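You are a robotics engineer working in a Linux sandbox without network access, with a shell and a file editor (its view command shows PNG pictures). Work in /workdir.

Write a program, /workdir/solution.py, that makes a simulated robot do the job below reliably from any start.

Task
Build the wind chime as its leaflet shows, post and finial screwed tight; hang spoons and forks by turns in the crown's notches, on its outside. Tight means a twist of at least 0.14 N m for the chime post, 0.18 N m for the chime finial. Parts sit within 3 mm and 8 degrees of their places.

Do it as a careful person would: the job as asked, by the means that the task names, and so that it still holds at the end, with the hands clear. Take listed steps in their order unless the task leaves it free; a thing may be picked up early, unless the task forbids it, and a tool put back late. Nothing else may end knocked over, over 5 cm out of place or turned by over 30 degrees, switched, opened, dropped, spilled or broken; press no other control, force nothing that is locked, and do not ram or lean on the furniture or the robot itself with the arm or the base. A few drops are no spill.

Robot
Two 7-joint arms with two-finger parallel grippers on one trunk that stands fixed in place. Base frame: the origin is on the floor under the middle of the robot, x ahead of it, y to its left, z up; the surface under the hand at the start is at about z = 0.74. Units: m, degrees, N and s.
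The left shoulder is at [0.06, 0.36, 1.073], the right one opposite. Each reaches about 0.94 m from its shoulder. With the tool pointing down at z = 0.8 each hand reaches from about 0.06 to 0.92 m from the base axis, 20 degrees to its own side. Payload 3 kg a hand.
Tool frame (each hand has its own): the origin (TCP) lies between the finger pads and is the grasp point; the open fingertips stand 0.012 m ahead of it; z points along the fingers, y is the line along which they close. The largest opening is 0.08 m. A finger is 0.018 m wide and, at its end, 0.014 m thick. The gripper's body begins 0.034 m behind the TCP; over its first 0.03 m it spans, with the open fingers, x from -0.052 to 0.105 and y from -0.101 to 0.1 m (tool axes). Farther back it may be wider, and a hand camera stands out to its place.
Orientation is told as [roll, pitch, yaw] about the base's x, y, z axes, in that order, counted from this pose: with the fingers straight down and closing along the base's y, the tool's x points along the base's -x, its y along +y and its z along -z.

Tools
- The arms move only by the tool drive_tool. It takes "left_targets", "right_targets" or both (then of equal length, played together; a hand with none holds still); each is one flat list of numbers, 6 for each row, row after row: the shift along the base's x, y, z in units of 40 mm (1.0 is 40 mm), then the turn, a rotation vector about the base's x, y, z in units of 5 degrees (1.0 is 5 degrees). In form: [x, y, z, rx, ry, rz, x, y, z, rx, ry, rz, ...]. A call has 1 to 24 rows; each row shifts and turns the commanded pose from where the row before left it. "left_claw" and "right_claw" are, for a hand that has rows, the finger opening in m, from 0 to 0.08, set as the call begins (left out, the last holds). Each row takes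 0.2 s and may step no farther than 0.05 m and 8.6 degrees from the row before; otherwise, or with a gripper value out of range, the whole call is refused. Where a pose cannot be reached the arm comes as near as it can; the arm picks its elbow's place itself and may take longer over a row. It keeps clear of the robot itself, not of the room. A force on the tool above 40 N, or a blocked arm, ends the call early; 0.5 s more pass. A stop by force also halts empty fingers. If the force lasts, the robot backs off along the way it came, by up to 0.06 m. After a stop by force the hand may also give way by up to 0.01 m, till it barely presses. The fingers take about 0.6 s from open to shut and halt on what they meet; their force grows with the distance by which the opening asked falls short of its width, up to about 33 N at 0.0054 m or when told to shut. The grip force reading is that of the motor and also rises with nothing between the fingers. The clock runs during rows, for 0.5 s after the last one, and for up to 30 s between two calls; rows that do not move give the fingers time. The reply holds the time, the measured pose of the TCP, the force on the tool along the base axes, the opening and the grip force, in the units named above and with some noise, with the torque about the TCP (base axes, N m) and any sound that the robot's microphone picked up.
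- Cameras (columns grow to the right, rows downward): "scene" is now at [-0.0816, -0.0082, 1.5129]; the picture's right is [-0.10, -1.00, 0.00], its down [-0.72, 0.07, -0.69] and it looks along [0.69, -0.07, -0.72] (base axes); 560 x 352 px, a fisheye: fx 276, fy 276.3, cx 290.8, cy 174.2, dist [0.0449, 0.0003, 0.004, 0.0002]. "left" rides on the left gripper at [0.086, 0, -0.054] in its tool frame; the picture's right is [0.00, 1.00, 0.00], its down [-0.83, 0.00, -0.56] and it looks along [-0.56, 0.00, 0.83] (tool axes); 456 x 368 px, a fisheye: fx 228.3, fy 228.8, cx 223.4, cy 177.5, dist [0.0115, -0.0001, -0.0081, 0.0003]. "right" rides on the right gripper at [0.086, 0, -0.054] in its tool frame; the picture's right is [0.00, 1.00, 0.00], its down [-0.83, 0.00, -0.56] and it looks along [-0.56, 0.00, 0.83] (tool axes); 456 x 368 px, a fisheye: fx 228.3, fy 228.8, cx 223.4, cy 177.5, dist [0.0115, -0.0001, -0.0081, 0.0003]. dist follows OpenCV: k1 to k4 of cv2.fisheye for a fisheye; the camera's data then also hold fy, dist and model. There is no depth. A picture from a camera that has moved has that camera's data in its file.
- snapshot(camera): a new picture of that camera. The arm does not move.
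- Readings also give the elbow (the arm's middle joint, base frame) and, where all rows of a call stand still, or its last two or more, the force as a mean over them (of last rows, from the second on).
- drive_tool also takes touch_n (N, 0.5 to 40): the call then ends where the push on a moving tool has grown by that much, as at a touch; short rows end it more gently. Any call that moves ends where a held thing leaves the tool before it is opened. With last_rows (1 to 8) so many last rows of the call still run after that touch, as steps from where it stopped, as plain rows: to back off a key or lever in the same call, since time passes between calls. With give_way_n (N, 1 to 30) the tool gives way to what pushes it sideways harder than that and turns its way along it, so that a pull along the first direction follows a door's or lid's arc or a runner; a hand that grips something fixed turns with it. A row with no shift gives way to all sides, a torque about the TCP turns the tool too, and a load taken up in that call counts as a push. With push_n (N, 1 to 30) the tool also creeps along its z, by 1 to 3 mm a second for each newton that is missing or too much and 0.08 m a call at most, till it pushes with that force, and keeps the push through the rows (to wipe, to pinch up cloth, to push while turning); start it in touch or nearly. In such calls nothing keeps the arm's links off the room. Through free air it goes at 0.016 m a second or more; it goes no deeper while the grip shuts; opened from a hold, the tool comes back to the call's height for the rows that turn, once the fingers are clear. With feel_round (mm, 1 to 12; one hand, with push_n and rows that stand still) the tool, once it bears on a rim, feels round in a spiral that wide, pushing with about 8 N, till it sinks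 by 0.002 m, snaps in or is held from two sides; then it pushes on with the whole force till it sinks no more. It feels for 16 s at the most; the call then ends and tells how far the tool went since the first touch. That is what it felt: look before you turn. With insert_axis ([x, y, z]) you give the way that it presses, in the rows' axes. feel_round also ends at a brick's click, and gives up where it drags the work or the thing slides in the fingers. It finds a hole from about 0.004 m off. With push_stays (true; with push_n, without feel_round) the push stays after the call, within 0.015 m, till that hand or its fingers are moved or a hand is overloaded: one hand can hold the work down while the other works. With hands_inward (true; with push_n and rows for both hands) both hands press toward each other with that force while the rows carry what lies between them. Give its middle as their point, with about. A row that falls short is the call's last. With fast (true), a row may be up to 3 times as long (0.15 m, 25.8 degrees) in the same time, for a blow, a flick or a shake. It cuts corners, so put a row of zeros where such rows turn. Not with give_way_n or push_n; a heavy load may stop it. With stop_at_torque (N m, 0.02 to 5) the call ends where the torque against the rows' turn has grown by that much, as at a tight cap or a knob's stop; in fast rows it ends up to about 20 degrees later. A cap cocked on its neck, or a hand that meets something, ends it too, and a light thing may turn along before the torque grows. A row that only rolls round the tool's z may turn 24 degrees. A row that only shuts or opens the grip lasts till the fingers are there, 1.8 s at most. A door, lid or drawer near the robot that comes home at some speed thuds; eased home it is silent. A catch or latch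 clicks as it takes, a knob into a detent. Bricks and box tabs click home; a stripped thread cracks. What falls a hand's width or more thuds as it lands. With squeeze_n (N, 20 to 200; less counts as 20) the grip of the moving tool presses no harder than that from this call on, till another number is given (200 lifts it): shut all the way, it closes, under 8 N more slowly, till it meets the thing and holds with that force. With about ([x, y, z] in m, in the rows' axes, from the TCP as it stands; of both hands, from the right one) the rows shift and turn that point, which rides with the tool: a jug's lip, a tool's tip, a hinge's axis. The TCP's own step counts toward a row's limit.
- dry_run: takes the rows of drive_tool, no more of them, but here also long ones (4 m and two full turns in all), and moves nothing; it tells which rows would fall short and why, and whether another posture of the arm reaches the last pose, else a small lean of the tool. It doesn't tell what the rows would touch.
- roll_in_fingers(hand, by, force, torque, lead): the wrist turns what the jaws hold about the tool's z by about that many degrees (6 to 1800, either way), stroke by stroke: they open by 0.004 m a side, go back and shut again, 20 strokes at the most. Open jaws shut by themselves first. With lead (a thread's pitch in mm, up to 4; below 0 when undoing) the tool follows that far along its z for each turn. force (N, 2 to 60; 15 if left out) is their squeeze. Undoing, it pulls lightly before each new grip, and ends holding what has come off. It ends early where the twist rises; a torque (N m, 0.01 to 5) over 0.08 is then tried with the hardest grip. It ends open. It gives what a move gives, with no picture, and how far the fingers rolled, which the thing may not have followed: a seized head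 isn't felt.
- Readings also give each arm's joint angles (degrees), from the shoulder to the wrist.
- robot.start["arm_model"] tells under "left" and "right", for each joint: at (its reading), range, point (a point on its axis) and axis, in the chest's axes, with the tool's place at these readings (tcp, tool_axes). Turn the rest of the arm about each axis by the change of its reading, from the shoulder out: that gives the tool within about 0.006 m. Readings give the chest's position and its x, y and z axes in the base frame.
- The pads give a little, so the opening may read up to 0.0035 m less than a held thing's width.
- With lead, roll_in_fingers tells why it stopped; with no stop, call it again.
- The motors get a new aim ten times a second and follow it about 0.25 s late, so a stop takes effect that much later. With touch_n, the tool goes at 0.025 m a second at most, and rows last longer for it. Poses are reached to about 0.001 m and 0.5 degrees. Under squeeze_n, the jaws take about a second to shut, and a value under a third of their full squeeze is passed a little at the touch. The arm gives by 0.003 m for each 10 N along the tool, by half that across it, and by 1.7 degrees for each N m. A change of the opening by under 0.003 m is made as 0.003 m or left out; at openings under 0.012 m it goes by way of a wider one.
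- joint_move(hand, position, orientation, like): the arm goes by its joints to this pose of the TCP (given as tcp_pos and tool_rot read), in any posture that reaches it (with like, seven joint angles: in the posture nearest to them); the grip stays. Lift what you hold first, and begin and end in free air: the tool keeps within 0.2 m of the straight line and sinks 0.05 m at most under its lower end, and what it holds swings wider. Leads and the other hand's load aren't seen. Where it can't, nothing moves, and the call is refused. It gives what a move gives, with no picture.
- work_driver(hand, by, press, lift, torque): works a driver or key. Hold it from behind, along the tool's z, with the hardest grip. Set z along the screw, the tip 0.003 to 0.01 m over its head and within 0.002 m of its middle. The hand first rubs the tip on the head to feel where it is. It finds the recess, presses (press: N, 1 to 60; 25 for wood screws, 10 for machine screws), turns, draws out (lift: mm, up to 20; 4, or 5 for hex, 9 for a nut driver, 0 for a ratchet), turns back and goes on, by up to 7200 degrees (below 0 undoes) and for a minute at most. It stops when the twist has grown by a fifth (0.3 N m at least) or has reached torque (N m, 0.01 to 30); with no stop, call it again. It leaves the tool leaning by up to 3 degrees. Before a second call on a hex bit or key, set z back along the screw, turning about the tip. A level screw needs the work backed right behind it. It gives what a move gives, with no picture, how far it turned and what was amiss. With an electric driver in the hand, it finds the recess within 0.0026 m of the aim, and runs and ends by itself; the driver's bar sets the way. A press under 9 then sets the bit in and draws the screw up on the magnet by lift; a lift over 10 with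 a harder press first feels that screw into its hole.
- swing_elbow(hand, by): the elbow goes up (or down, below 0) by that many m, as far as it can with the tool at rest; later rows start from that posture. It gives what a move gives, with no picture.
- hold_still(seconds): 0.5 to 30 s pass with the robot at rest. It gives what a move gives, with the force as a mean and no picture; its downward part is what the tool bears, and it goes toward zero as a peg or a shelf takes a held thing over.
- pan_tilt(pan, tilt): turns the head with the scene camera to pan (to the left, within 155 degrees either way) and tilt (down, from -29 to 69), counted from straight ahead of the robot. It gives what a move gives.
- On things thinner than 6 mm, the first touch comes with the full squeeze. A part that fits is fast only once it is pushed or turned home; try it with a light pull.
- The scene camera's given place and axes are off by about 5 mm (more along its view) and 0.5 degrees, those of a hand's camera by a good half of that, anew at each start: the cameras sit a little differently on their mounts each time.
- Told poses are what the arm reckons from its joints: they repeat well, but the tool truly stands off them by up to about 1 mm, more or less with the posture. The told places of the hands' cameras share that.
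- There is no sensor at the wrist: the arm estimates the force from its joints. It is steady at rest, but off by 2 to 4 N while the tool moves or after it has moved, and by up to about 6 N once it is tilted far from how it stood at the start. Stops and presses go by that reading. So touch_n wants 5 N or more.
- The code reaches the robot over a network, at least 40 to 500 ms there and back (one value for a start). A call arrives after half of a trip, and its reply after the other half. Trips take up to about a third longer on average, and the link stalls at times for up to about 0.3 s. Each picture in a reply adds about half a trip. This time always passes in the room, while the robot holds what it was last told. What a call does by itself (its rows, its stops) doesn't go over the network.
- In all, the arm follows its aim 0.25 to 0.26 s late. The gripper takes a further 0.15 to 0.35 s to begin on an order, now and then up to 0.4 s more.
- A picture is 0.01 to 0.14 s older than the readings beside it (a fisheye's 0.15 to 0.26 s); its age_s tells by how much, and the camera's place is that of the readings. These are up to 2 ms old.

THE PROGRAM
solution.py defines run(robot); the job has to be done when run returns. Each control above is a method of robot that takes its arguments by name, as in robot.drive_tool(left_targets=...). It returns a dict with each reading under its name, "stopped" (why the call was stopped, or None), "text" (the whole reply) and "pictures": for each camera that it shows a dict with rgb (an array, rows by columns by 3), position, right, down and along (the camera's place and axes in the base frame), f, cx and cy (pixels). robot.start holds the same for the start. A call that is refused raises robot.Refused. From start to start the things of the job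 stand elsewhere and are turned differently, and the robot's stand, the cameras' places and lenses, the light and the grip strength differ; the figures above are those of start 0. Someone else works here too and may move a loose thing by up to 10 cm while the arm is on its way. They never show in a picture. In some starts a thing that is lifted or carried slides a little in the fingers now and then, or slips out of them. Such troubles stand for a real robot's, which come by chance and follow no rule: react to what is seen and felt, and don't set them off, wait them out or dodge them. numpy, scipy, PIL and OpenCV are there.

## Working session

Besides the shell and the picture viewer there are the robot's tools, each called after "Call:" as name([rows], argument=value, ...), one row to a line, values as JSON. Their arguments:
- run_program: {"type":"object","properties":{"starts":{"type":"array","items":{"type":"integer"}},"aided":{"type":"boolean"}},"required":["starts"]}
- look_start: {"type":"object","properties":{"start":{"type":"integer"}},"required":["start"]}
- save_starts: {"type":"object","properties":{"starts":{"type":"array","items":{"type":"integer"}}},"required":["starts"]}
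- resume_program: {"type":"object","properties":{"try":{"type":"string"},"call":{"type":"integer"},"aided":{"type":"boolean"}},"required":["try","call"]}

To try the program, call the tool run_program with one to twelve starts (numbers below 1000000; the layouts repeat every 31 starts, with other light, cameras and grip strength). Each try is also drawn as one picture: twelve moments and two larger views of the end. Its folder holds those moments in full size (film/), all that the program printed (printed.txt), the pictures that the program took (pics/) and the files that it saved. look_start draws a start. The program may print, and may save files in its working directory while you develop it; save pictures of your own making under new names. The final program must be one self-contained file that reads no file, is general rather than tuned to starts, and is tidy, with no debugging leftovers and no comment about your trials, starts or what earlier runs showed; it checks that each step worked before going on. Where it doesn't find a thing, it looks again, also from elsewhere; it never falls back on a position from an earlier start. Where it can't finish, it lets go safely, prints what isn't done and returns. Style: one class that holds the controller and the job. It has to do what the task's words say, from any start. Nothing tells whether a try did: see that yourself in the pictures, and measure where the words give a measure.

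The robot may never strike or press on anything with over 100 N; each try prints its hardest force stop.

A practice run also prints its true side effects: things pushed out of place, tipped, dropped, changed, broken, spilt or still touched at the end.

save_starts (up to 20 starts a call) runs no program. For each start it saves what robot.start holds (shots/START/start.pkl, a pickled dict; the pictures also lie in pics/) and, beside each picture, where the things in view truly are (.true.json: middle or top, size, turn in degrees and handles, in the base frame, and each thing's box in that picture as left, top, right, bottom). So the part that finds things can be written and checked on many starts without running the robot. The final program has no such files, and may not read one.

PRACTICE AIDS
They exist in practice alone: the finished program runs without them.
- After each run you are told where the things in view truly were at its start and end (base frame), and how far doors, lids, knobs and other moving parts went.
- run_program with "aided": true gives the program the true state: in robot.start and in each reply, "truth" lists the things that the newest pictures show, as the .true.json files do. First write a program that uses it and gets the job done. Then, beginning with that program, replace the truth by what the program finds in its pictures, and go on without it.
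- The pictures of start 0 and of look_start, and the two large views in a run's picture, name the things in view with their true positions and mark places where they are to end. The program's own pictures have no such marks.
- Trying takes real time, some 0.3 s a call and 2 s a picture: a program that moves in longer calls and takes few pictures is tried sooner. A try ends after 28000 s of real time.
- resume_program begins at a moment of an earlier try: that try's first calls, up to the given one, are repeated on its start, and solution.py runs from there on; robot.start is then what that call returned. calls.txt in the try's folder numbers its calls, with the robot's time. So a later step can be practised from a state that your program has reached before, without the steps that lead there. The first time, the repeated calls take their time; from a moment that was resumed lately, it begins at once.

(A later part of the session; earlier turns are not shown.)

```bash
cd /workdir && cat src/b_see.py src/c_shapes.py src/d_room.py
```

```text
# ---------------------------------------------------------------- pictures

def make_view(picture, tcp, tool, width, mount, cloth=None):
    view = {key: picture[key] for key in ("f", "fy", "cx", "cy", "dist")}
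    view["rgb"] = cv2.GaussianBlur(picture["rgb"].astype(np.float32), (0, 0), 0.6)
    view.update(tcp=tcp, tool=tool, width=width, colours={})
    view["cloth"] = cloth_colour(view).astype(np.float32) if cloth is None else cloth
    return mount_view(view, mount)


def mount_view(view, mount):
    view["eye"] = view["tcp"] + view["tool"] @ mount[0]
    view["axes"] = mount[1] @ view["tool"].T
    return view


def project(view, points):
    x, y, z = np.moveaxis((points - view["eye"]) @ view["axes"].T, -1, 0)
    r = np.hypot(x, y) + 1e-12
    t = np.arctan2(r, z)
    k, s = view["dist"], np.minimum(t, 1.3) ** 2
    scale = t * (1 + s * (k[0] + s * (k[1] + s * (k[2] + s * k[3])))) / r
    return np.stack([view["cx"] + view["f"] * x * scale, view["cy"] + view["fy"] * y * scale], -1)


def sample(image, pixels):
    """Interpolates a picture at an array of pixels with two leading axes."""
    pixels = pixels.astype(np.float32)
    return cv2.remap(image, pixels[..., 0], pixels[..., 1], cv2.INTER_LINEAR,
                     borderMode=cv2.BORDER_REPLICATE)


def in_sight(view, points):
    """Tells which points are in the picture and not behind the camera's own hand."""
    u, v = np.moveaxis(project(view, points), -1, 0)
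    rows, columns = view["rgb"].shape[:2]
    seen = (u > 4) & (u < columns - 5) & (v > 4) & (v < rows - 5)
    seen &= np.hypot(u - view["cx"], v - view["cy"]) < view["f"]
    eye = (view["eye"] - view["tcp"]) @ view["tool"]
    ray = (points - view["eye"]) @ view["tool"]
    for x in (0.0105, 0.0, -0.0105):
        share = (x - eye[0]) / np.minimum(ray[..., 0], -1e-6)
        y = np.abs(eye[1] + share * ray[..., 1]) - view["width"] / 2
        z = eye[2] + share * ray[..., 2]
        rise = np.clip(-0.007 - z, 0, 1)
        finger = (z < 0.0135) & (y > -0.001 + 0.6 * rise) & (y < 0.016 + np.clip(0.005 - z, 0, 0.018))
        seen &= ~((share < 1) & (finger | (z < -0.027)))
    return seen


# ---------------------------------------------------------------- outlines

def lathe_outline(profile, eye, step):
    """Points and tangents of the creases and contours that `eye` sees of a turned body."""
    r, z = profile.T
    along = unit(np.diff(profile, axis=0))
    normal = np.stack([along[:, 1], -along[:, 0]], 1)
    reach, side = np.hypot(eye[0], eye[1]) + 1e-9, np.arctan2(eye[1], eye[0])
    offset = normal[:, 1] * (eye[2] - z[:-1]) - normal[:, 0] * r[:-1]
    points, tangents = [], []
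    for i in range(1, len(r) - 1):
        angle = np.linspace(-np.pi, np.pi, max(10, int(2 * np.pi * r[i] / step)), endpoint=False)
        front = normal[i - 1:i + 1, :1] * reach * np.cos(angle) + offset[i - 1:i + 1, None] > 0
        sharp = along[i - 1] @ along[i] < 0.75
        angle = side + angle[front.any(0) if sharp else front[0] != front[1]]
        cos, sin = np.cos(angle), np.sin(angle)
        points.append(np.stack([r[i] * cos, r[i] * sin, np.full_like(cos, z[i])], 1))
        tangents.append(np.stack([-sin, cos, 0 * cos], 1))
    for i in np.flatnonzero(np.abs(offset) < normal[:, 0] * reach * np.sign(normal[:, 0])):
        count = int(np.linalg.norm(profile[i + 1] - profile[i]) / step + 0.5)
        rz = profile[i] + np.outer((np.arange(count) + 0.5) / max(count, 1), profile[i + 1] - profile[i])
        for sign in (-1, 1) if along[i, 1] > 0 else ():
            angle = side + sign * np.arccos(-offset[i] / (normal[i, 0] * reach))
            spread = np.array([[np.cos(angle), np.sin(angle), 0], [0, 0, 1]])
            points.append(rz @ spread)
            tangents.append(np.tile(along[i] @ spread, (count, 1)))
    points, tangents = np.vstack(points), np.vstack(tangents)
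    clear = ~behind_lathe(profile, points, eye)
    return points[clear], tangents[clear]


def behind_lathe(profile, points, eye):
    top = np.argmax(profile[:, 1])
    r, z = profile[1:top + 1].T
    z = np.maximum.accumulate(z) + np.arange(top) * 1e-7
    steps = np.geomspace(0.001, 0.15, 28)[:, None, None]
    path = points + steps * unit(eye - points)
    radius = np.interp(path[..., 2], z, r, left=0, right=0)
    return (np.hypot(path[..., 0], path[..., 1]) < radius - 0.0004).any(0)


def along_wires(wires, step):
    """Evenly spaced points and their tangents on straight edges."""
    span = wires[:, 1] - wires[:, 0]
    count = np.maximum(np.linalg.norm(span, axis=1) // step, 1).astype(int)
    index = np.repeat(np.arange(len(wires)), count)
    share = (np.arange(len(index)) - (np.cumsum(count) - count)[index] + 0.5) / count[index]
    return wires[index, 0] + share[:, None] * span[index], unit(span)[index]


def outline(view, thing):
    """The edges of a thing that a view should show: points, pixels and unit normals."""
    shape, place, axes = thing["shape"], thing["place"], thing["axes"]
    eye = (view["eye"] - place) @ axes
    step = max(2.5 * np.linalg.norm(eye) / view["f"], 0.0008)
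    wires = shape.get("wires", np.zeros((0, 4, 3)))
    front = (wires[:, 2:] * (eye - wires[:, :1])).sum(-1) > 0
    points, tangents = along_wires(wires[front[:, 0] != front[:, 1]], step)
    if "profile" in shape:
        clear = ~behind_lathe(shape["profile"], points, eye)
        more = lathe_outline(shape["profile"], eye, step)
        points, tangents = np.vstack([points[clear], more[0]]), np.vstack([tangents[clear], more[1]])
    points, tangents = place + points @ axes.T, tangents @ axes.T
    seen = in_sight(view, points)
    for other in thing.get("behind", ()):
        local = [(p - other["place"]) @ other["axes"] for p in (points, view["eye"])]
        seen &= ~behind_lathe(other["shape"]["profile"], *local)
    points, tangents = points[seen], tangents[seen]
    pixels = project(view, points)
    return points, pixels, unit(project(view, points + 1e-4 * tangents) - pixels) @ [[0, 1], [-1, 0]]


def edge_strength(view, pixels, normals, offsets):
    """Colour contrast across each edge point, at the given offsets along its normal."""
    across = pixels[:, None] + offsets[:, None] * normals[:, None]
    half, aside = 0.6 * normals[:, None], normals[:, None] @ [[0, 0.8], [-0.8, 0]]
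    a, b = (sample(view["rgb"], across + s * half + aside) + sample(view["rgb"], across + s * half - aside)
            for s in (-1, 1))
    return np.linalg.norm(a - b, axis=-1) / np.sqrt(np.linalg.norm(a + b, axis=-1) + 60)


def edge_pull(view, thing, reach):
    """For each edge point: its place, pixels per metre across it, offset to the edge, weight."""
    points, pixels, normals = outline(view, thing)
    if len(points) < 3:
        return np.zeros((0, 3)), np.zeros((0, 3)), np.zeros(0), np.zeros(0)
    offsets = np.arange(-np.ceil(reach * 2) - 2, np.ceil(reach * 2) + 3) / 2
    strength = edge_strength(view, pixels, normals, offsets)
    left, middle, right = strength[:, :-2], strength[:, 1:-1], strength[:, 2:]
    peak = (middle >= left) & (middle > right)
    where = offsets[1:-1] + 0.25 * (right - left) / np.maximum(2 * middle - left - right, 1e-6)
    merit = peak * middle / (middle + 0.8) * np.clip(1 - (where / (reach + 0.5)) ** 2, 0, 1) ** 2
    best = np.arange(len(points)), merit.argmax(1)
    gain = np.stack([((project(view, points + 1e-4 * e) - pixels) * normals).sum(1) for e in np.eye(3)], 1)
    return points, gain * 1e4, np.where(merit[best] > 0, where[best], 0), merit[best]


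def fit(views, things, reaches=(4, 3, 2, 2, 1.5, 1.5), mount=None):
    """Moves the things, and the camera's mount if given, till their outlines lie on the edges.

    A thing's "slack" tells how far it may shift (m) and turn (degrees) along the base axes.
    """
    size = 6 * len(things) + 6
    slack = np.concatenate([t["slack"] for t in things] + [[0.004] * 3 + [0.5] * 3 if mount else [0] * 6])
    slack = slack * np.tile(np.repeat([1, np.pi / 180], 3), len(things) + 1)
    moved = np.zeros(size)
    for reach in reaches:
        matrix, target = np.eye(size), -moved
        for k, thing in enumerate(things):
            merits = []
            for view in views:
                points, gain, offset, merit = edge_pull(view, thing, reach)
                rows = np.zeros((len(points), size))
                rows[:, 6 * k:6 * k + 6] = np.c_[gain, np.cross(points - thing["place"], gain)]
                rows[:, -6:] = -np.c_[gain @ view["tool"], np.cross(points - view["eye"], gain) @ view["tool"]]
                rows *= slack
                weight = merit * 150 / (len(points) + 50)
                matrix += rows.T @ (rows * weight[:, None])
                target = target + rows.T @ (weight * offset)
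                merits.append(merit)
            merits = np.concatenate(merits)
            thing["support"] = float(merits.sum() / max(len(merits), 15))
        change = np.linalg.solve(matrix, target)
        moved += change
        change = (change * slack).reshape(-1, 2, 3)
        for thing, (shift, spin) in zip(things, change):
            thing["place"] = thing["place"] + shift
            thing["axes"] = cv2.Rodrigues(spin)[0] @ thing["axes"]
        if mount:
            mount[:] = mount[0] + change[-1, 0], mount[1] @ cv2.Rodrigues(change[-1, 1])[0].T
            for view in views:
                mount_view(view, mount)


# ---------------------------------------------------------------- searching

def colour_map(view, colour):
    """How much each pixel looks like one of the job's materials, from 0 to 1."""
    if colour not in view["colours"]:
        red, green, blue = np.moveaxis(np.log(view["rgb"] + 4) - view["cloth"], -1, 0)
        u, v = red - green, blue - green
        margins = {
            "cloth": [0.11 - np.abs(u), 0.13 - np.abs(v), green + 0.9],
            "wood": [u - 0.14, 0.46 - u, -0.11 - v, v + 0.45, green],
            "teal": [-0.2 - u],
            "copper": [u + 0.33 * v - 0.33],
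            "brass": [-0.2 - v - 0.8 * u, -0.25 - v],
            "silver": [u + v - 0.08, 0.36 - u, u + 0.1, green + 0.3],
            "iron": [u + v - 0.08, 0.36 - u, u, 0.05 - green],
        }[colour]
        view["colours"][colour] = np.clip(0.5 + np.min(margins, axis=0) / 0.08, 0, 1).astype(np.float32)
    return view["colours"][colour]


def cloth_colour(view):
    """The logarithm of the green table top's colour, to judge the other colours by."""
    logs = np.log(view["rgb"] + 4).reshape(-1, 3)
    u, v = logs[:, 0] - logs[:, 1], logs[:, 2] - logs[:, 1]
    green = (np.abs(u + 0.02) < 0.18) & (np.abs(v + 0.2) < 0.2) & (u + v < -0.11) & (logs[:, 1] > 3.6)
    return np.median(logs[green], axis=0) if green.sum() > 500 else np.log([95, 95, 78])


def ground_grid(low, high, step):
    x, y = (np.arange(a, b + step / 2, step) for a, b in zip(low, high))
    return np.stack(np.meshgrid(x, y, [0.0], indexing="ij"), -1)[:, :, 0]


def colour_plan(views, colour, points):
    """Sums over the views how much a grid of points has the colour, and how often it is seen."""
    seen = [in_sight(view, points).astype(np.float32) for view in views]
    shown = [sample(colour_map(view, colour), project(view, points)) for view in views]
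    return np.sum(np.multiply(seen, shown), axis=0), np.sum(seen, axis=0)


def peaks(score, size, count):
    found = np.argwhere((score == ndimage.maximum_filter(score, size)) & (score > 0.12))
    return sorted(map(tuple, found), key=lambda index: -score[index])[:count]


def round_candidates(views, shape, low, high, count):
    """Places between two corners where the colours lie as a round part's would."""
    step, border = 0.003, 0.1
    grid = ground_grid(np.subtract(low, border), np.add(high, border), step)
    radius = np.hypot(*np.mgrid[-32:33, -32:33]) * step / MM
    score = 0
    for z, *rings in shape["rings"]:
        total, seen = colour_plan(views, shape["colour"], grid + (TABLE + 0.004 + z * MM) * UP)
        for inner, outer, weight in rings:
            kernel = ((radius >= inner) & (radius <= outer)).astype(np.float32)
            kernel /= kernel.sum()
            score = score + weight * cv2.filter2D(total, -1, kernel) / (cv2.filter2D(seen, -1, kernel) + 0.3)
    score = score * ((grid[..., :2] >= low) & (grid[..., :2] <= high)).all(-1) / len(shape["rings"])
    return [(grid[index] + (TABLE + 0.004) * UP, 0.0, score[index]) for index in peaks(score, 9, count)]


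def plate_candidates(views, shape, low, high, count):
    """Places and headings at which a wooden plate of the shape's size lies on the cloth."""
    step, border = 0.005, 0.22
    grid = ground_grid(np.subtract(low, border), np.add(high, border), step) + (TABLE + 0.008) * UP
    wood, seen = colour_plan(views, "wood", grid)
    cloth = colour_plan(views, "cloth", grid)[0]
    plan = (wood - cloth) / (seen + 0.3)
    offsets = np.moveaxis(np.mgrid[-44:45, -44:45], 0, -1) * step
    yaws, scores = np.arange(-90, 90, 4.0), []
    for yaw in yaws:
        beyond = (np.abs(offsets @ turn(UP, yaw)[:2, :2]) - shape["half"]).max(-1)
        kernel = (-np.sign(beyond) * (np.abs(beyond) < 0.02)).astype(np.float32)
        scores.append(cv2.filter2D(plan, -1, kernel / np.abs(kernel).sum()))
    score = np.max(scores, axis=0) * ((grid[..., :2] >= low) & (grid[..., :2] <= high)).all(-1)
    best = np.argmax(scores, axis=0)
    return [(at_height(grid[index], TABLE), yaws[best[index]], score[index]) for index in peaks(score, 11, count)]


# ---------------------------------------------------------------- silhouettes

CELL, CELLS = 0.0007, 96


def colour_window(view, colour, middle):
    """A square facing the camera round a point: the eye, the axes, where it has the colour, where it is seen."""
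    along = unit(middle - view["eye"])
    across = unit(np.cross(view["axes"][1], along))
    axes = np.array([across, np.cross(along, across), along])
    cells = middle + (np.stack(np.meshgrid(*[np.arange(CELLS)] * 2), -1) - CELLS / 2) * CELL @ axes[:2]
    mask = sample(colour_map(view, colour), project(view, cells)) > 0.5
    mask = ndimage.binary_opening(ndimage.binary_fill_holes(ndimage.binary_closing(mask, iterations=3)), iterations=2)
    return view["eye"], axes * [[1], [1], [CELL / np.linalg.norm(middle - view["eye"])]], mask, in_sight(view, cells)


def rings_of(thing):
    angle = np.linspace(0, 2 * np.pi, 16, endpoint=False)
    r, z = thing["shape"]["profile"][1:, :, None].transpose(1, 0, 2)
    r = r - CELL / 2
    return thing["place"] + np.stack([r * np.cos(angle), r * np.sin(angle), z + 0 * angle], -1) @ thing["axes"].T


def overlap(windows, thing):
    """The share of a turned body's silhouettes and the windows' coloured patches that they have in common."""
    rings, common, total = rings_of(thing), 0, 200
    for eye, axes, mask, seen in windows:
        local = (rings - eye) @ axes.T
        cells = ((local[..., :2] / local[..., 2:] + CELLS / 2) * 16).astype(np.int32)
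        shadow = np.zeros((CELLS, CELLS), np.uint8)
        for pair in zip(cells, cells[1:]):
            cv2.fillConvexPoly(shadow, cv2.convexHull(np.vstack(pair)), 1, shift=4)
        common += np.count_nonzero(shadow & mask & seen)
        total += np.count_nonzero((shadow | mask) & seen)
    return common / total


def rested(thing, pose, floor):
    """The finial on a floor, from the place of its knurl's middle and its axis's bearing and tilt."""
    axes = turn(UP, pose[2]) @ turn([0, 1, 0], pose[3])
    thing = dict(thing, place=at_height(pose, 0) - KNURL * axes[:, 2], axes=axes, pose=np.array(pose))
    return dict(thing, place=thing["place"] + (floor - rings_of(thing)[:4, :, 2].min()) * UP)


def finial_pose(views, thing, floor, anew):
    """Fits the finial, whose glints mislead an outline, by its silhouette; `anew` tries all ways it may rest."""
    middle = thing["place"] + KNURL * thing["axes"][:, 2]
    windows = [colour_window(view, "brass", middle) for view in views]
    ways = [(0, 0), *itertools.product(range(0, 360, 30), (90, 119))] if anew else [thing["pose"][2:]]
    things = [rested(thing, (*middle[:2], *way), floor) for way in ways]
    for step, count in ((3, 5), (1.5, 2), (0.7, 1), (0.3, 1)):
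        for thing in things:
            best, before = overlap(windows, thing), -1
            steps = step * np.diag([MM, MM, 4, 3])[:{0: 2, 90: 3}.get(thing["pose"][3], 4)]
            while best > before + 0.002:
                before = best
                for change in np.vstack([steps, -steps]):
                    trial = rested(thing, thing["pose"] + change, floor)
                    merit = overlap(windows, trial)
                    if merit > best and (change[3] == 0 or 100 < trial["pose"][3] < 123):
                        best = merit
                        thing.update(trial)
            thing["support"] = best ** 2
        things.sort(key=lambda other: -other["support"])
        things = [other for k, other in enumerate(things) if k < count or not other["pose"][3]]
    return things[0]


# ---------------------------------------------------------------- the parts, in mm

def lathe(*profile, bore=False):
    """A turned body from its radii and heights, bottom to top."""
    top = profile[-1][1]
    end = [(4, top), (4, top - 1)] if bore else [(0, top)]
    return np.array([(0, profile[0][1]), *profile, *end], float) * MM


def slab(corners, origin, first, second, thickness):
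    """The edges of a flat polygon of some thickness: two ends and two face normals each."""
    first, second = np.array(first, float), np.array(second, float)
    face = np.cross(first, second)
    points = origin + np.array(corners, float) @ [first, second]
    sides = unit(np.cross(np.roll(points, -1, 0) - points, face))
    half, wires = face * thickness / 2, []
    for i, (a, b) in enumerate(zip(points, np.roll(points, -1, 0))):
        wires += [((a + s * half) * MM, (b + s * half) * MM, s * face, sides[i]) for s in (-1, 1)]
        if thickness > 5:
            wires.append(((a - half) * MM, (a + half) * MM, sides[i - 1], sides[i]))
    return np.array(wires)


def block(middle, size):
    x, y = size[0] / 2, size[1] / 2
    return slab([(-x, -y), (x, -y), (x, y), (-x, y)], np.array(middle), (1, 0, 0), (0, 1, 0), size[2])


def mirrored(half):
    return list(half) + [(-y, z) for y, z in reversed(half)]


def crown_rim():
    """Eight notched sides; the x axis goes through a notch."""
    side = mirrored([(29, 0.5), (29, 13.7), (8.5, 13.7), (6, 8.2)])
    wires = np.vstack([slab(side, 70 * heading(a), heading(a + 90), UP, 2.5) for a in range(0, 360, 45)])
    return wires[np.abs(wires[:, 0, 2] - wires[:, 1, 2]) < 0.01]


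def cutlery(lower):
    """A hanging spoon or fork from the top of its handle down; its hook points along x."""
    handle = [(2.4, -84), (2.8, -58), (4.2, -40), (6.5, -22), (7.4, -14), (7, -4), (4.5, 0)]
    wires = slab(mirrored(lower + handle), np.zeros(3), (0, 1, 0), UP, 2.3)
    wires[:, :2, 0] += np.interp(wires[:, :2, 2], [-0.084, -0.058], [0.008, 0])
    return wires


def rack():
    parts = [block((0, 0, 5), (150, 258, 10))]
    for x in (-40, 40):
        parts.append(slab(mirrored([(119, 120), (119, 132.5)]), np.array([x, 0, 0]), (0, 1, 0), UP, 2.5))
        parts += [block((x, y, 73), (16, 10, 126)) for y in (-124, 124)]
    return np.vstack(parts)


BALL = [(8, 0), (10.2, 2.5), (11.3, 5), (12, 10), (11.3, 15), (10.2, 17.3), (8, 19.6)]
SHAPES = {
    "foot": dict(profile=lathe((68, 0), (68, 6.6), (12, 22), (4, 22), (4, 34)), colour="iron",
                 rings=[(8, (10, 62, 1), (74, 86, -1))]),
    "post": dict(profile=lathe((12, 0), (12, 28), (7.7, 35), (7.7, 50), (3.9, 50), (3.9, 233)), colour="brass",
                 rings=[(z, (0, 3.5, 1), (16, 24, -1)) for z in (20, 45, 90, 140, 190)]),
    "disc": dict(profile=lathe((41.6, 0), (41.6, 3), (11.8, 3), (11.8, 15.8), bore=True), colour="copper",
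                 rings=[(5, (0, 38, 1), (47, 58, -1))]),
    "tube": dict(profile=lathe((7.8, 0), (7.8, 70), bore=True), colour="copper",
                 rings=[(z, (0, 5, 1), (16, 24, -1)) for z in (12, 35, 60)]),
    "bead": dict(profile=lathe(*BALL, bore=True), colour="teal", rings=[(10, (0, 9, 1), (18, 26, -0.7))]),
    "crown": dict(profile=lathe((11.8, 0), (11.8, 18), bore=True), wires=crown_rim(), colour="copper",
                  rings=[(9, (67, 77, 1), (0, 10, 0.4), (84, 95, -1), (30, 58, -0.4))]),
    "dome": dict(profile=lathe((29.5, 0), (29.5, 1.2), (26.5, 7.5), (19.6, 12.8), (9.8, 15.5), (9.8, 26), bore=True),
                 colour="silver", rings=[(12, (0, 24, 1), (36, 46, -1))]),
    "finial": dict(profile=lathe((8.6, 0), (8.6, 3), (13, 5.6), (13, 14.6), (5, 17.5), (7.3, 25), (1, 34)),
                   colour="brass", rings=[(10, (0, 11, 1), (24, 32, -1))]),
    "peg": dict(profile=lathe((3.5, 0), (3.5, 16))),
    "board": dict(wires=block((0, 0, 4), (300, 250, 8)), half=(0.15, 0.125)),
    "rack": dict(wires=rack(), half=(0.075, 0.129)),
    "spoon": dict(wires=cutlery([(4, -136), (10, -129), (13.5, -114), (10.5, -99), (3, -92)])),
    "fork": dict(wires=cutlery([(9.5, -136), (10.5, -116), (9.5, -100), (3, -91)])),
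}

# Height of the grasp point over a thing's base, and the thing's width there.
GRIPS = {"foot": (36, 8), "post": (215, 7.8), "disc": (19, 24), "tube": (68, 16), "bead": (14, 23.5),
         "crown": (18.5, 23.5), "dome": (28, 20), "finial": (11, 26), "spoon": (-2, 14), "fork": (-2, 14)}
# What goes on the post, with the height of its base over the foot's.
STACK = {"disc": 72, "tube": 88, "bead 1": 158, "crown": 178, "bead 2": 196, "dome": 216, "finial": 242}
STUD_TOP, POST_BASE, POST_TOP, KNURL = 0.034, 0.022, 0.255, 0.01
# Where a bore is tried on a tip, in steps ahead of and beside where the tip was seen.
PECKS = [(0, 0), (-1, 0), (1, 0), (0, 1), (0, -1), (-1, -1), (1, 1), (-1, 1), (1, -1), (-2, 0), (2, 0), (0, 2), (0, -2)]
# The tops of the handles in the rack's axes.
SLOTS = {f"{kind} {k + 1}": MM * np.array([x, y - 54 * k, 160])
         for kind, x, y in (("spoon", -44.5, 94.5), ("fork", 35.5, 67.5)) for k in range(4)}


# ---------------------------------------------------------------- things and the room round them

def new_thing(kind, place, yaw=0.0):
    return dict(kind=kind, shape=SHAPES[kind], place=np.array(place, float), axes=turn(UP, yaw), support=0.0)


def refit(views, thing, shift, rise, tilt=0.0, spin=0.0, reaches=(4, 3, 2, 2, 1.5, 1.5)):
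    """A copy of the thing fitted to the views, given how far off it may be (mm and degrees)."""
    thing = dict(thing, slack=np.array([shift * MM, shift * MM, rise * MM, tilt, tilt, spin]))
    fit(views, [thing], reaches)
    return thing


def point_of(thing, height):
    return thing["place"] + height * thing["axes"][:, 2]


def grasp_point(thing):
    return point_of(thing, GRIPS[thing["kind"]][0] * MM)


def opening_for(thing):
    return GRIPS[thing["kind"]][1] * MM + 0.016


def stands(thing):
    return thing["axes"][2, 2] > 0.9


def surface(thing):
    """Points all over a thing."""
    shape = thing["shape"]
    if "surface" not in shape:
        points = [along_wires(shape["wires"], 0.008)[0]] if "wires" in shape else []
        profile = shape.get("profile", [])
        for a, b in zip(profile[1:], profile[2:]):
            for r, z in np.linspace(a, b, int(np.linalg.norm(b - a) / 0.006) + 1, endpoint=False):
                angle = np.linspace(0, 2 * np.pi, int(r / MM) + 4, endpoint=False)
                points.append(np.stack([r * np.cos(angle), r * np.sin(angle), np.full_like(angle, z)], 1))
        shape["surface"] = np.vstack(points)
    return thing["place"] + shape["surface"] @ thing["axes"].T


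def hand_boxes(width):
    """The spans along the tool's axes of boxes round one half of a hand and its wrist."""
    w = width / 2 / MM
    return MM * np.array([
        [(-9, 9), (w, w + 14), (5, 12)], [(-9, 9), (w, w + 24), (-5, 5)], [(-11, 11), (w, w + 36), (-34, -5)],
        [(-24, 24), (0, 101), (-50, -34)], [(-32, 32), (0, 101), (-110, -50)],
        [(-52, -24), (0, 18), (-85, -41)], [(24, 96), (0, 20), (-85, -47)], [(96, 115), (0, 20), (-90, -60)],
        [(-55, 55), (0, 55), (-200, -110)], [(-90, 90), (0, 90), (-330, -200)]])


def gap(boxes, tcp, tool, points):
    """The distance from a hand's boxes to the nearest point."""
    local = (points - tcp) @ tool
    local[:, 1] = np.abs(local[:, 1])
    local = local[((local > boxes[..., 0].min(0) - 0.03) & (local < boxes[..., 1].max(0) + 0.03)).all(1)]
    beyond = np.maximum(np.maximum(boxes[..., 0] - local[:, None], local[:, None] - boxes[..., 1]), 0)
    return float(np.sqrt((beyond ** 2).sum(-1).min(initial=0.03 ** 2)))


def corners(boxes, tcp, tool):
    local = np.array([boxes[:, [0, 1, 2], [x, 1, z]] * (1, y, 1) for x in (0, 1) for y in (-1, 1) for z in (0, 1)])
    return tcp + local.reshape(-1, 3) @ tool.T


def inside(plate, points):
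    """How far points lie within the outline of the board or the rack."""
    local = (points - plate["place"]) @ plate["axes"]
    return (plate["shape"]["half"] - np.abs(local[..., :2])).min(-1)


def looseness(kind):
    """How many degrees a loose thing's tilt and heading may be off from what was last seen."""
    return {"disc": (4, 0), "dome": (2, 0), "crown": (1, 6), "board": (0, 3), "rack": (0, 3),
            "post": (0.5, 0), "spoon": (2, 2), "fork": (2, 2)}.get(kind, (0, 0))


def guesses(kind, place, yaw):
    """The ways a thing may rest at a place."""
    if kind == "crown":
        return [new_thing(kind, place, a) for a in (0, 9, 18, 27, 36)]
    if kind == "rack":
        return [new_thing(kind, place, wrap(yaw, 180))]
    return [new_thing(kind, place, yaw)]
```

```bash
cd /workdir && cat src/e_robot.py
```

```text
# ---------------------------------------------------------------- the controller

SIDE = {"left": 1, "right": -1}
SURVEY = {"left": [(0.50, 0.33, 1.02, 0, 0), (0.50, 0.10, 1.0, 0, 0), (0.62, 0.2, 1.04, 0, -25)],
          "right": [(0.48, -0.2, 1.0, 0, 0), (0.64, -0.36, 1.04, 0, -25), (0.48, -0.42, 1.0, 0, 0)]}
WORK_AREA = (0.48, -0.6), (0.97, 0.55)
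HOMES = {"board": ((0.55, -0.1), (0.95, 0.5)), "rack": ((0.55, -0.6), (0.95, -0.1))}
# What each hand has to find, what it first takes its bearings from, and its turned views as (yaw, y).
LOOKOUT = {"left": (["board", "crown", "foot", "tube", "disc", "bead 1", "bead 2", "post", "dome", "finial"],
                    ["board", "crown", "foot", "tube"], [(-60, 0.34), (60, 0.05)]),
           "right": (["rack"], ["foot", "rack"], [(60, -0.4), (-60, -0.12)])}


class WindChime:
    def __init__(self, robot):
        self.robot = robot
        self.reading = robot.start
        self.shoulder, self.mount, self.cloth, self.views = {}, {}, {}, {}
        for hand in SIDE:
            picture, (tcp, tool) = robot.start["pictures"][hand], self.pose(hand)
            axes = np.array([picture[key] for key in ("right", "down", "along")]) @ tool
            self.mount[hand] = [(picture["position"] - tcp) @ tool, Rotation.from_matrix(axes).as_matrix()]
            self.shoulder[hand] = np.add(robot.start["chest position"], robot.start["arm_model"][hand]["point"][1])
        self.things = {}  # by name, in the base frame
        self.held = {}  # by hand, in the tool frame
        self.built = []  # the names of what sits on the foot
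        self.racked = list(SLOTS)  # the names of what hangs in the rack
        self.lost = []  # the hands and names of what has slipped and is yet to be found
        self.vacated = []  # places and radii where the first pictures show things that may be moved
        self.notches = {}  # for each spoon and fork, the yaw at which the right hand hooks it on
        self.studied = []  # the hands whose cameras are closely calibrated

    # ------------------------------------------------------------ moving

    def pose(self, hand):
        tool = Rotation.from_euler("xyz", self.reading[hand + "_tool_rot"], degrees=True).as_matrix()
        return np.array(self.reading[hand + "_tcp_pos"]), tool @ FINGERS_DOWN

    def outward(self, hand, place):
        return bearing(place - self.shoulder[hand])

    def attitude(self, hand):
        """The hand's yaw, counted on as far as its wrist is wound, and its lean."""
        tcp, tool = self.pose(hand)
        wound = self.outward(hand, tcp) + SIDE[hand] * self.reading[hand + "_joint angles"][6]
        yaw = wound + wrap(bearing(tool[:, 1]) - 90 - wound)
        return np.array([yaw, np.degrees(np.arctan2(tool[:, 2] @ heading(yaw), -tool[2, 2]))])

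    def width(self, hand):
        return self.reading[hand + "_width"]

    def drive(self, hand, rows, width=None, **options):
        """Plays rows of shifts (m) and turns (degrees); tells whether they ran to their end without a touch."""
        goal = self.pose(hand)[0] + np.sum(rows, axis=0)[:3]
        rows = np.array(rows) / [0.04, 0.04, 0.04, 5, 5, 5]
        if width is not None:
            options[hand + "_claw"] = width
        for first in range(0, len(rows), 24):
            options[hand + "_targets"] = rows[first:first + 24].ravel().tolist()
            self.reading = self.robot.drive_tool(**options)
            if hand in self.held and not self.holds(hand, self.held[hand]["kind"]):
                self.lost.append((hand, self.let_go(hand)))
                raise RuntimeError(f"the {self.lost[-1][1]} slipped out of the fingers")
            if "asked" in (self.reading["stopped"] or ""):
                return False
            if self.reading["stopped"]:
                raise RuntimeError(f"the {hand} hand met something")
        if np.linalg.norm(self.pose(hand)[0] - goal) > 0.012:
            raise RuntimeError(f"the {hand} arm fell short")
        return True

    def shift(self, hand, by, pace=0.01, **options):
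        count = int(np.linalg.norm(by) / pace) + 1
        return self.drive(hand, [[*np.divide(by, count), 0, 0, 0]] * count + [[0] * 6], **options)

    def move(self, hand, place, attitude=None, point=np.zeros(3), pace=0.04, spin=7.0, **options):
        """Takes a point of the tool straight to a place while the hand turns to a yaw and lean."""
        (tcp, tool), first = self.pose(hand), self.attitude(hand)
        last = first if attitude is None else np.array(attitude, float)
        slant, start = rotation_vector(tool @ stance(*first).T), tcp + tool @ point
        degrees = np.linalg.norm(last - first) + np.linalg.norm(slant)
        count = int(max(np.linalg.norm(place - start) / pace, degrees / spin)) + 1
        rows = []
        for share in np.linspace(0, 1, count + 1)[1:]:
            next_tool = turn(slant, 1 - share) @ stance(*(first + share * (last - first)))
            next_tcp = start + share * (place - start) - next_tool @ point
            rows.append([*(next_tcp - tcp), *rotation_vector(next_tool @ tool.T)])
            tcp, tool = next_tcp, next_tool
        return self.drive(hand, rows + [[0] * 6], **options)

    def settle(self, hand, place, attitude=None, point=np.zeros(3), **options):
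        """Like move, and then takes out what the arm fell short."""
        if not self.move(hand, place, attitude, point, **options):
            return False
        for _ in range(3):
            tcp, tool = self.pose(hand)
            miss = place - tcp - tool @ point
            if np.hypot(np.linalg.norm(miss[:2]), miss[2] / 2) < 0.4 * MM:
                break
            self.shift(hand, 0.7 * miss)
        return np.linalg.norm(miss) < 3 * MM

    def fingers(self, hand, width):
        self.drive(hand, [[0] * 6] * 5, width)

    def rest(self, hand, seconds=1.0):
        """Waits; gives the force and torque on the tool."""
        self.reading = self.robot.hold_still(seconds=seconds)
        return np.array(self.reading[hand + "_wrist_force"]), np.array(self.reading[hand + "_ft_torque"])

    # ------------------------------------------------------------ keeping clear

    def reaches(self, hand, place, tool):
        flange = place - 0.207 * tool[:, 2] - self.shoulder[hand]
        along = flange @ tool[:, 2]
        return np.hypot(np.sqrt(flange @ flange - along ** 2) - 0.088, along) < 0.703

    def floor(self, points):
        """The height of the board or the table under points."""
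        on_board = inside(self.things["board"], points) > -0.001 if "board" in self.things else 0
        return TABLE + 0.008 * on_board

    def obstacles(self, ignore=()):
        clouds = [surface(thing) - 0.003 * UP * (name == "board")
                  for name, thing in self.things.items() if name not in ignore]
        return np.vstack(clouds + [np.zeros((1, 3))])

    def boxes(self, hand, width):
        boxes = hand_boxes(width)
        if hand in self.held:
            points = surface(self.held[hand])
            boxes = np.vstack([boxes, [np.stack([points.min(0), points.max(0)], 1)]])
        return boxes

    def room(self, boxes, tcp, tool, points):
        ends = corners(boxes, tcp, tool)
        return gap(boxes, tcp, tool, points) if (ends[:, 2] > self.floor(ends) + 0.0005).all() else 0.0

    def best_grip(self, hand, places, boxes, options, ignore=()):
        """Of the (yaw, lean) options, the one with most room at the places and above them.

        Gives it with a small shift of the grasp point that keeps the fingers off the floor and off edges.
        """
        points, best = self.obstacles(ignore), (-1, None)
        for (yaw, lean), back in itertools.product(options, (0, 0.003, -0.003)):
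            tool, wound = stance(yaw, lean), yaw - self.outward(hand, places[0])
            ends = corners(boxes, places[0] - back * heading(yaw), tool)
            rise = max((self.floor(ends) + 0.0015 - ends[:, 2]).max(), 0)
            offset = rise * UP - back * heading(yaw)
            cost = 1e-5 * abs(wound) + 1e-4 * abs(lean) + abs(back) + rise
            if rise > 0.009 or not -115 < -SIDE[hand] * wound < 205 or 0.014 - cost < best[0]:
                continue
            if all(self.reaches(hand, place + h * UP, tool) for place in places for h in (0, 0.08)):
                room = min(self.room(boxes, place + offset + h * UP, tool, points)
                           for place in places for h in (0, 0.02, 0.05, 0.09, 0.14))
                if room > 0.003 and min(room, 0.014) - cost > best[0]:
                    best = min(room, 0.014) - cost, ((yaw, lean), offset)
        return best[1]

    def all_round(self, hand, place, leans):
        return [(self.outward(hand, place) + SIDE[hand] * a, lean) for a in range(-190, 101, 10) for lean in leans]

    def ceiling(self, hand, way):
        """How high the hand gets over a waypoint (place and attitude); 0 if it is out of reach."""
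        return next((z for z in np.arange(1.35, 0.75, -0.01)
                     if self.reaches(hand, at_height(way, z), stance(*way[3:]))), 0)

    def route(self, hand, place, attitude, width):
        """Waypoints that lead from above the hand to above a pose, over or round all things."""
        tcp = self.pose(hand)[0]
        first, last = np.r_[tcp, self.attitude(hand)], np.r_[place, attitude]
        boxes, points = self.boxes(hand, max(self.width(hand), width or 0)), self.obstacles()
        across = np.r_[heading(bearing(place - tcp) + 90), 0, 0]
        detours = [[first + share * (last - first) + aside * across]
                   for aside in (0, 0.1, -0.1, 0.2, -0.2) for share in (0.5, 0.85, 0.15)]
        for margin, via in itertools.product((0.015, 0.004), [[]] + detours):
            ways = np.array([first, *via, last])
            lowest, highest = ways[:, 2].copy(), np.array([self.ceiling(hand, way) for way in ways])
            if not highest[1:-1].all():
                continue
            for level in np.arange(lowest.max(), max(highest.max(), lowest.max()) + 0.01, 0.015):
                ways[:, 2] = np.maximum(np.minimum(level, highest), lowest)
                path = (way for a, b in zip(ways, ways[1:])
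                        for way in np.linspace(a, b, int(np.abs((b - a) / (0.02, 0.02, 0.02, 8, 8)).max()) + 2))
                if all(self.room(boxes, way[:3], stance(*way[3:]), points) > margin for way in path):
                    return list(ways)
        raise RuntimeError(f"the {hand} hand finds no free way")

    def travel(self, hand, place, attitude, width=None):
        """Goes to a pose over and round all things."""
        for way in self.route(hand, place, attitude, width) + [np.r_[place, attitude]]:
            if np.any(np.abs(way - np.r_[self.pose(hand)[0], self.attitude(hand)]) > [0.002, 0.002, 0.002, 1, 1]):
                self.move(hand, way[:3], way[3:], width=width)

    def hover(self, hand, place, attitude, width=None):
        """Goes as near to a pose as it is free and within reach."""
        boxes, points, tool = self.boxes(hand, width or self.width(hand)), self.obstacles(), stance(*attitude)
        place = np.array(place, float)
        for _ in range(100):
            if not self.reaches(hand, place, tool):
                place -= 0.01 * heading(self.outward(hand, place))
            elif self.room(boxes, place, tool, points) < 0.015:
                place += 0.01 * UP
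            else:
                break
        self.travel(hand, place, attitude, width)

    def askew(self, hand):
        """How far the upper arm is twisted; that grows as the hand goes round."""
        return abs(self.reading[hand + "_joint angles"][2])

    def park(self, hand):
        """Takes a hand out of the way, and its elbow back over the arm."""
        side = SIDE[hand]
        place = [0.42, 0.45 * side, 1.05]
        self.travel(hand, np.array(place), (0, 0))
        if self.askew(hand) > 20 and hand not in self.held:
            self.reading = self.robot.joint_move(hand=hand, position=place, orientation=[0, 0, 0],
                                                 like=[-14, -30, 0, 150, 0, 60, -14])

    # ------------------------------------------------------------ seeing

    def look(self, hand):
        picture = self.robot.snapshot(camera=hand)["pictures"][hand]
        return make_view(picture, *self.pose(hand), self.width(hand), self.mount[hand], self.cloth.get(hand))

    def overview(self, hand):
        views = []
        for x, y, z, yaw, lean in SURVEY[hand]:
            self.hover(hand, (x, y, z), (yaw, lean))
            views.append(self.look(hand))
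        self.cloth.setdefault(hand, np.median([view["cloth"] for view in views], axis=0))
        return views

    def note(self, name, thing):
        """Keeps a thing's place, and with it that of whatever stands on it."""
        if name == "foot":
            for other in self.built:
                self.things[other]["place"] = self.things[other]["place"] + thing["place"] - self.things[name]["place"]
        if name == "rack":
            for other in self.racked:
                place = thing["place"] + thing["axes"] @ SLOTS[other]
                self.things[other] = dict(new_thing(other.split()[0], place), axes=thing["axes"])
        self.things[name] = thing

    def identify(self, views, name, low, high):
        """Looks for a thing between two corners, where no other is known; tells whether it is there."""
        kind, best = name.split()[0], (0.55, None)
        finder = plate_candidates if kind in ("board", "rack") else round_candidates
        others = [thing for other, thing in self.things.items()
                  if other != name and other not in self.built and thing["kind"] in GRIPS and "profile" in thing["shape"]]
        for place, yaw, score in finder(views, SHAPES[kind], low, high, 5):
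            if any(apart(place, thing["place"]) < thing["shape"]["profile"][:, 0].max() + 0.008 for thing in others):
                continue
            if finder is round_candidates:
                place = at_height(place, self.floor(place))
            for guess in guesses(kind, place, yaw):
                thing = (finial_pose(views, guess, place[2], True) if kind == "finial"
                         else refit(views, guess, 6, 1.5, *looseness(kind), reaches=(5, 4, 3, 2, 2)))
                merit = thing["support"] + 0.5 * score
                print("   cand", name, place.round(3), round(float(score), 2), round(thing["support"], 2), thing["axes"][:, 2].round(2))  # DEV
                if merit > best[0]:
                    best = merit, thing
        if best[1]:
            self.note(name, best[1])
        return best[1] is not None

    def search(self, hand, name):
        """Finds a thing anew: first round where it was, then all over the table."""
        if name in self.racked:
            name = "rack"
        if name in self.things:
            middle, views = self.things[name]["place"], []
            yaw = self.outward(hand, middle)
            for aside in (-0.06, 0.06):
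                self.hover(hand, at_height(middle, 1.0) - 0.06 * heading(yaw) + aside * heading(yaw + 90), (yaw, 0))
                views.append(self.look(hand))
            if self.identify(views, name, middle[:2] - 0.14, middle[:2] + 0.14):
                return
        for eye in sorted(SIDE, key=lambda other: other != hand):
            if eye != hand:
                self.park(hand)
            found = self.identify(self.overview(eye), name, *WORK_AREA)
            if eye != hand:
                self.park(eye)
            if found:
                return
        raise RuntimeError(f"the {name} is not to be found")

    def study_finial(self):
        """Sees from three sides, close by, how the finial rests, unless that is known."""
        for _ in range(3):
            thing, views = self.things["finial"], []
            if "views" in thing:
                return
            middle = point_of(thing, KNURL)
            for wound in (-130, -40, 50):
                yaw = self.outward("left", middle) + wound
                self.hover("left", middle + 0.045 * UP + 0.02 * heading(yaw), (yaw, 0), 0.08)
                views.append(self.look("left"))
            floors = np.unique(self.floor(middle + np.array([0.006 * heading(a) for a in range(0, 360, 45)])))
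            thing = max((dict(finial_pose(views, thing, floor, True), views=views, floor=floor) for floor in floors),
                        key=lambda other: other["support"])
            print("  finial", thing["place"], round(bearing(thing["axes"][:, 2])), round(np.degrees(np.arccos(thing["axes"][2, 2]))), thing["floor"], round(thing["support"], 2))  # DEV
            if thing["support"] > 0.5:
                self.things["finial"] = thing
            else:
                self.search("left", "finial")

    def follow(self, views, thing, reaches):
        """Fits a loose thing anew as the hand comes nearer; its support tells whether it is still there."""
        if "views" in thing:
            there = overlap([colour_window(views[-1], "brass", point_of(thing, KNURL))], thing) ** 2
            return dict(finial_pose(thing["views"] + views, thing, thing["floor"], False), support=there)
        return refit(views, thing, 3, 0.7, *looseness(thing["kind"]), reaches=reaches)

    def grounded(self, thing):
        """A thing as it was seen, but no lower than the table or the board lets it be."""
        points = surface(thing)
        return dict(thing, place=thing["place"] + max(np.min(self.floor(points)) - points[:, 2].min(), 0) * UP)

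    def calibrate(self, hand, views, names):
        """Finds how the hand's camera truly sits, from things seen with the hand turned variously."""
        names, mount = [name for name in names if name in self.things], list(self.mount[hand])
        things = [dict(self.things[name]) for name in names]
        for name, thing in zip(names, things):
            thing["place"] = at_height(thing["place"], TABLE if name == "rack" else self.floor(thing["place"]))
            thing["slack"] = np.array([0.006, 0.006, 0.0003, 0, 0, looseness(name)[1]])
        fit(views, things, (6, 5, 4, 3, 3, 2, 2, 1.5), mount)
        print("mount", hand, (mount[0] * 1000).round(2), [round(t["support"], 2) for t in things], things[0]["place"])  # DEV
        if max((thing["support"] for thing in things), default=0) < 0.5:
            return False
        self.mount[hand] = mount
        for name, thing in zip(names, things):
            self.note(name, thing)
        return True

    def survey(self):
        """Finds all things of the job."""
        for hand in SIDE:
            self.move(hand, at_height(self.pose(hand)[0], 1.08), width=0.08)
        self.park("right")
        for hand, (names, marks, extra) in LOOKOUT.items():
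            views = self.views[hand] = self.overview(hand)
            for name in marks:
                if name not in self.things:
                    self.identify(views, name, *HOMES.get(name, WORK_AREA))
            for yaw, y in extra:
                self.hover(hand, (0.66, y, 1.04), (yaw, 0))
                views.append(self.look(hand))
            self.calibrate(hand, views, marks[hand == "left":])
            for name in names:
                if name not in self.things or name == "board":
                    if not self.identify(views, name, *HOMES.get(name, WORK_AREA)):
                        self.search(hand, name)
            self.park(hand)
        self.vacated = [(self.things["foot"]["place"], 0.078), (self.things["finial"]["place"], 0.04)]
```

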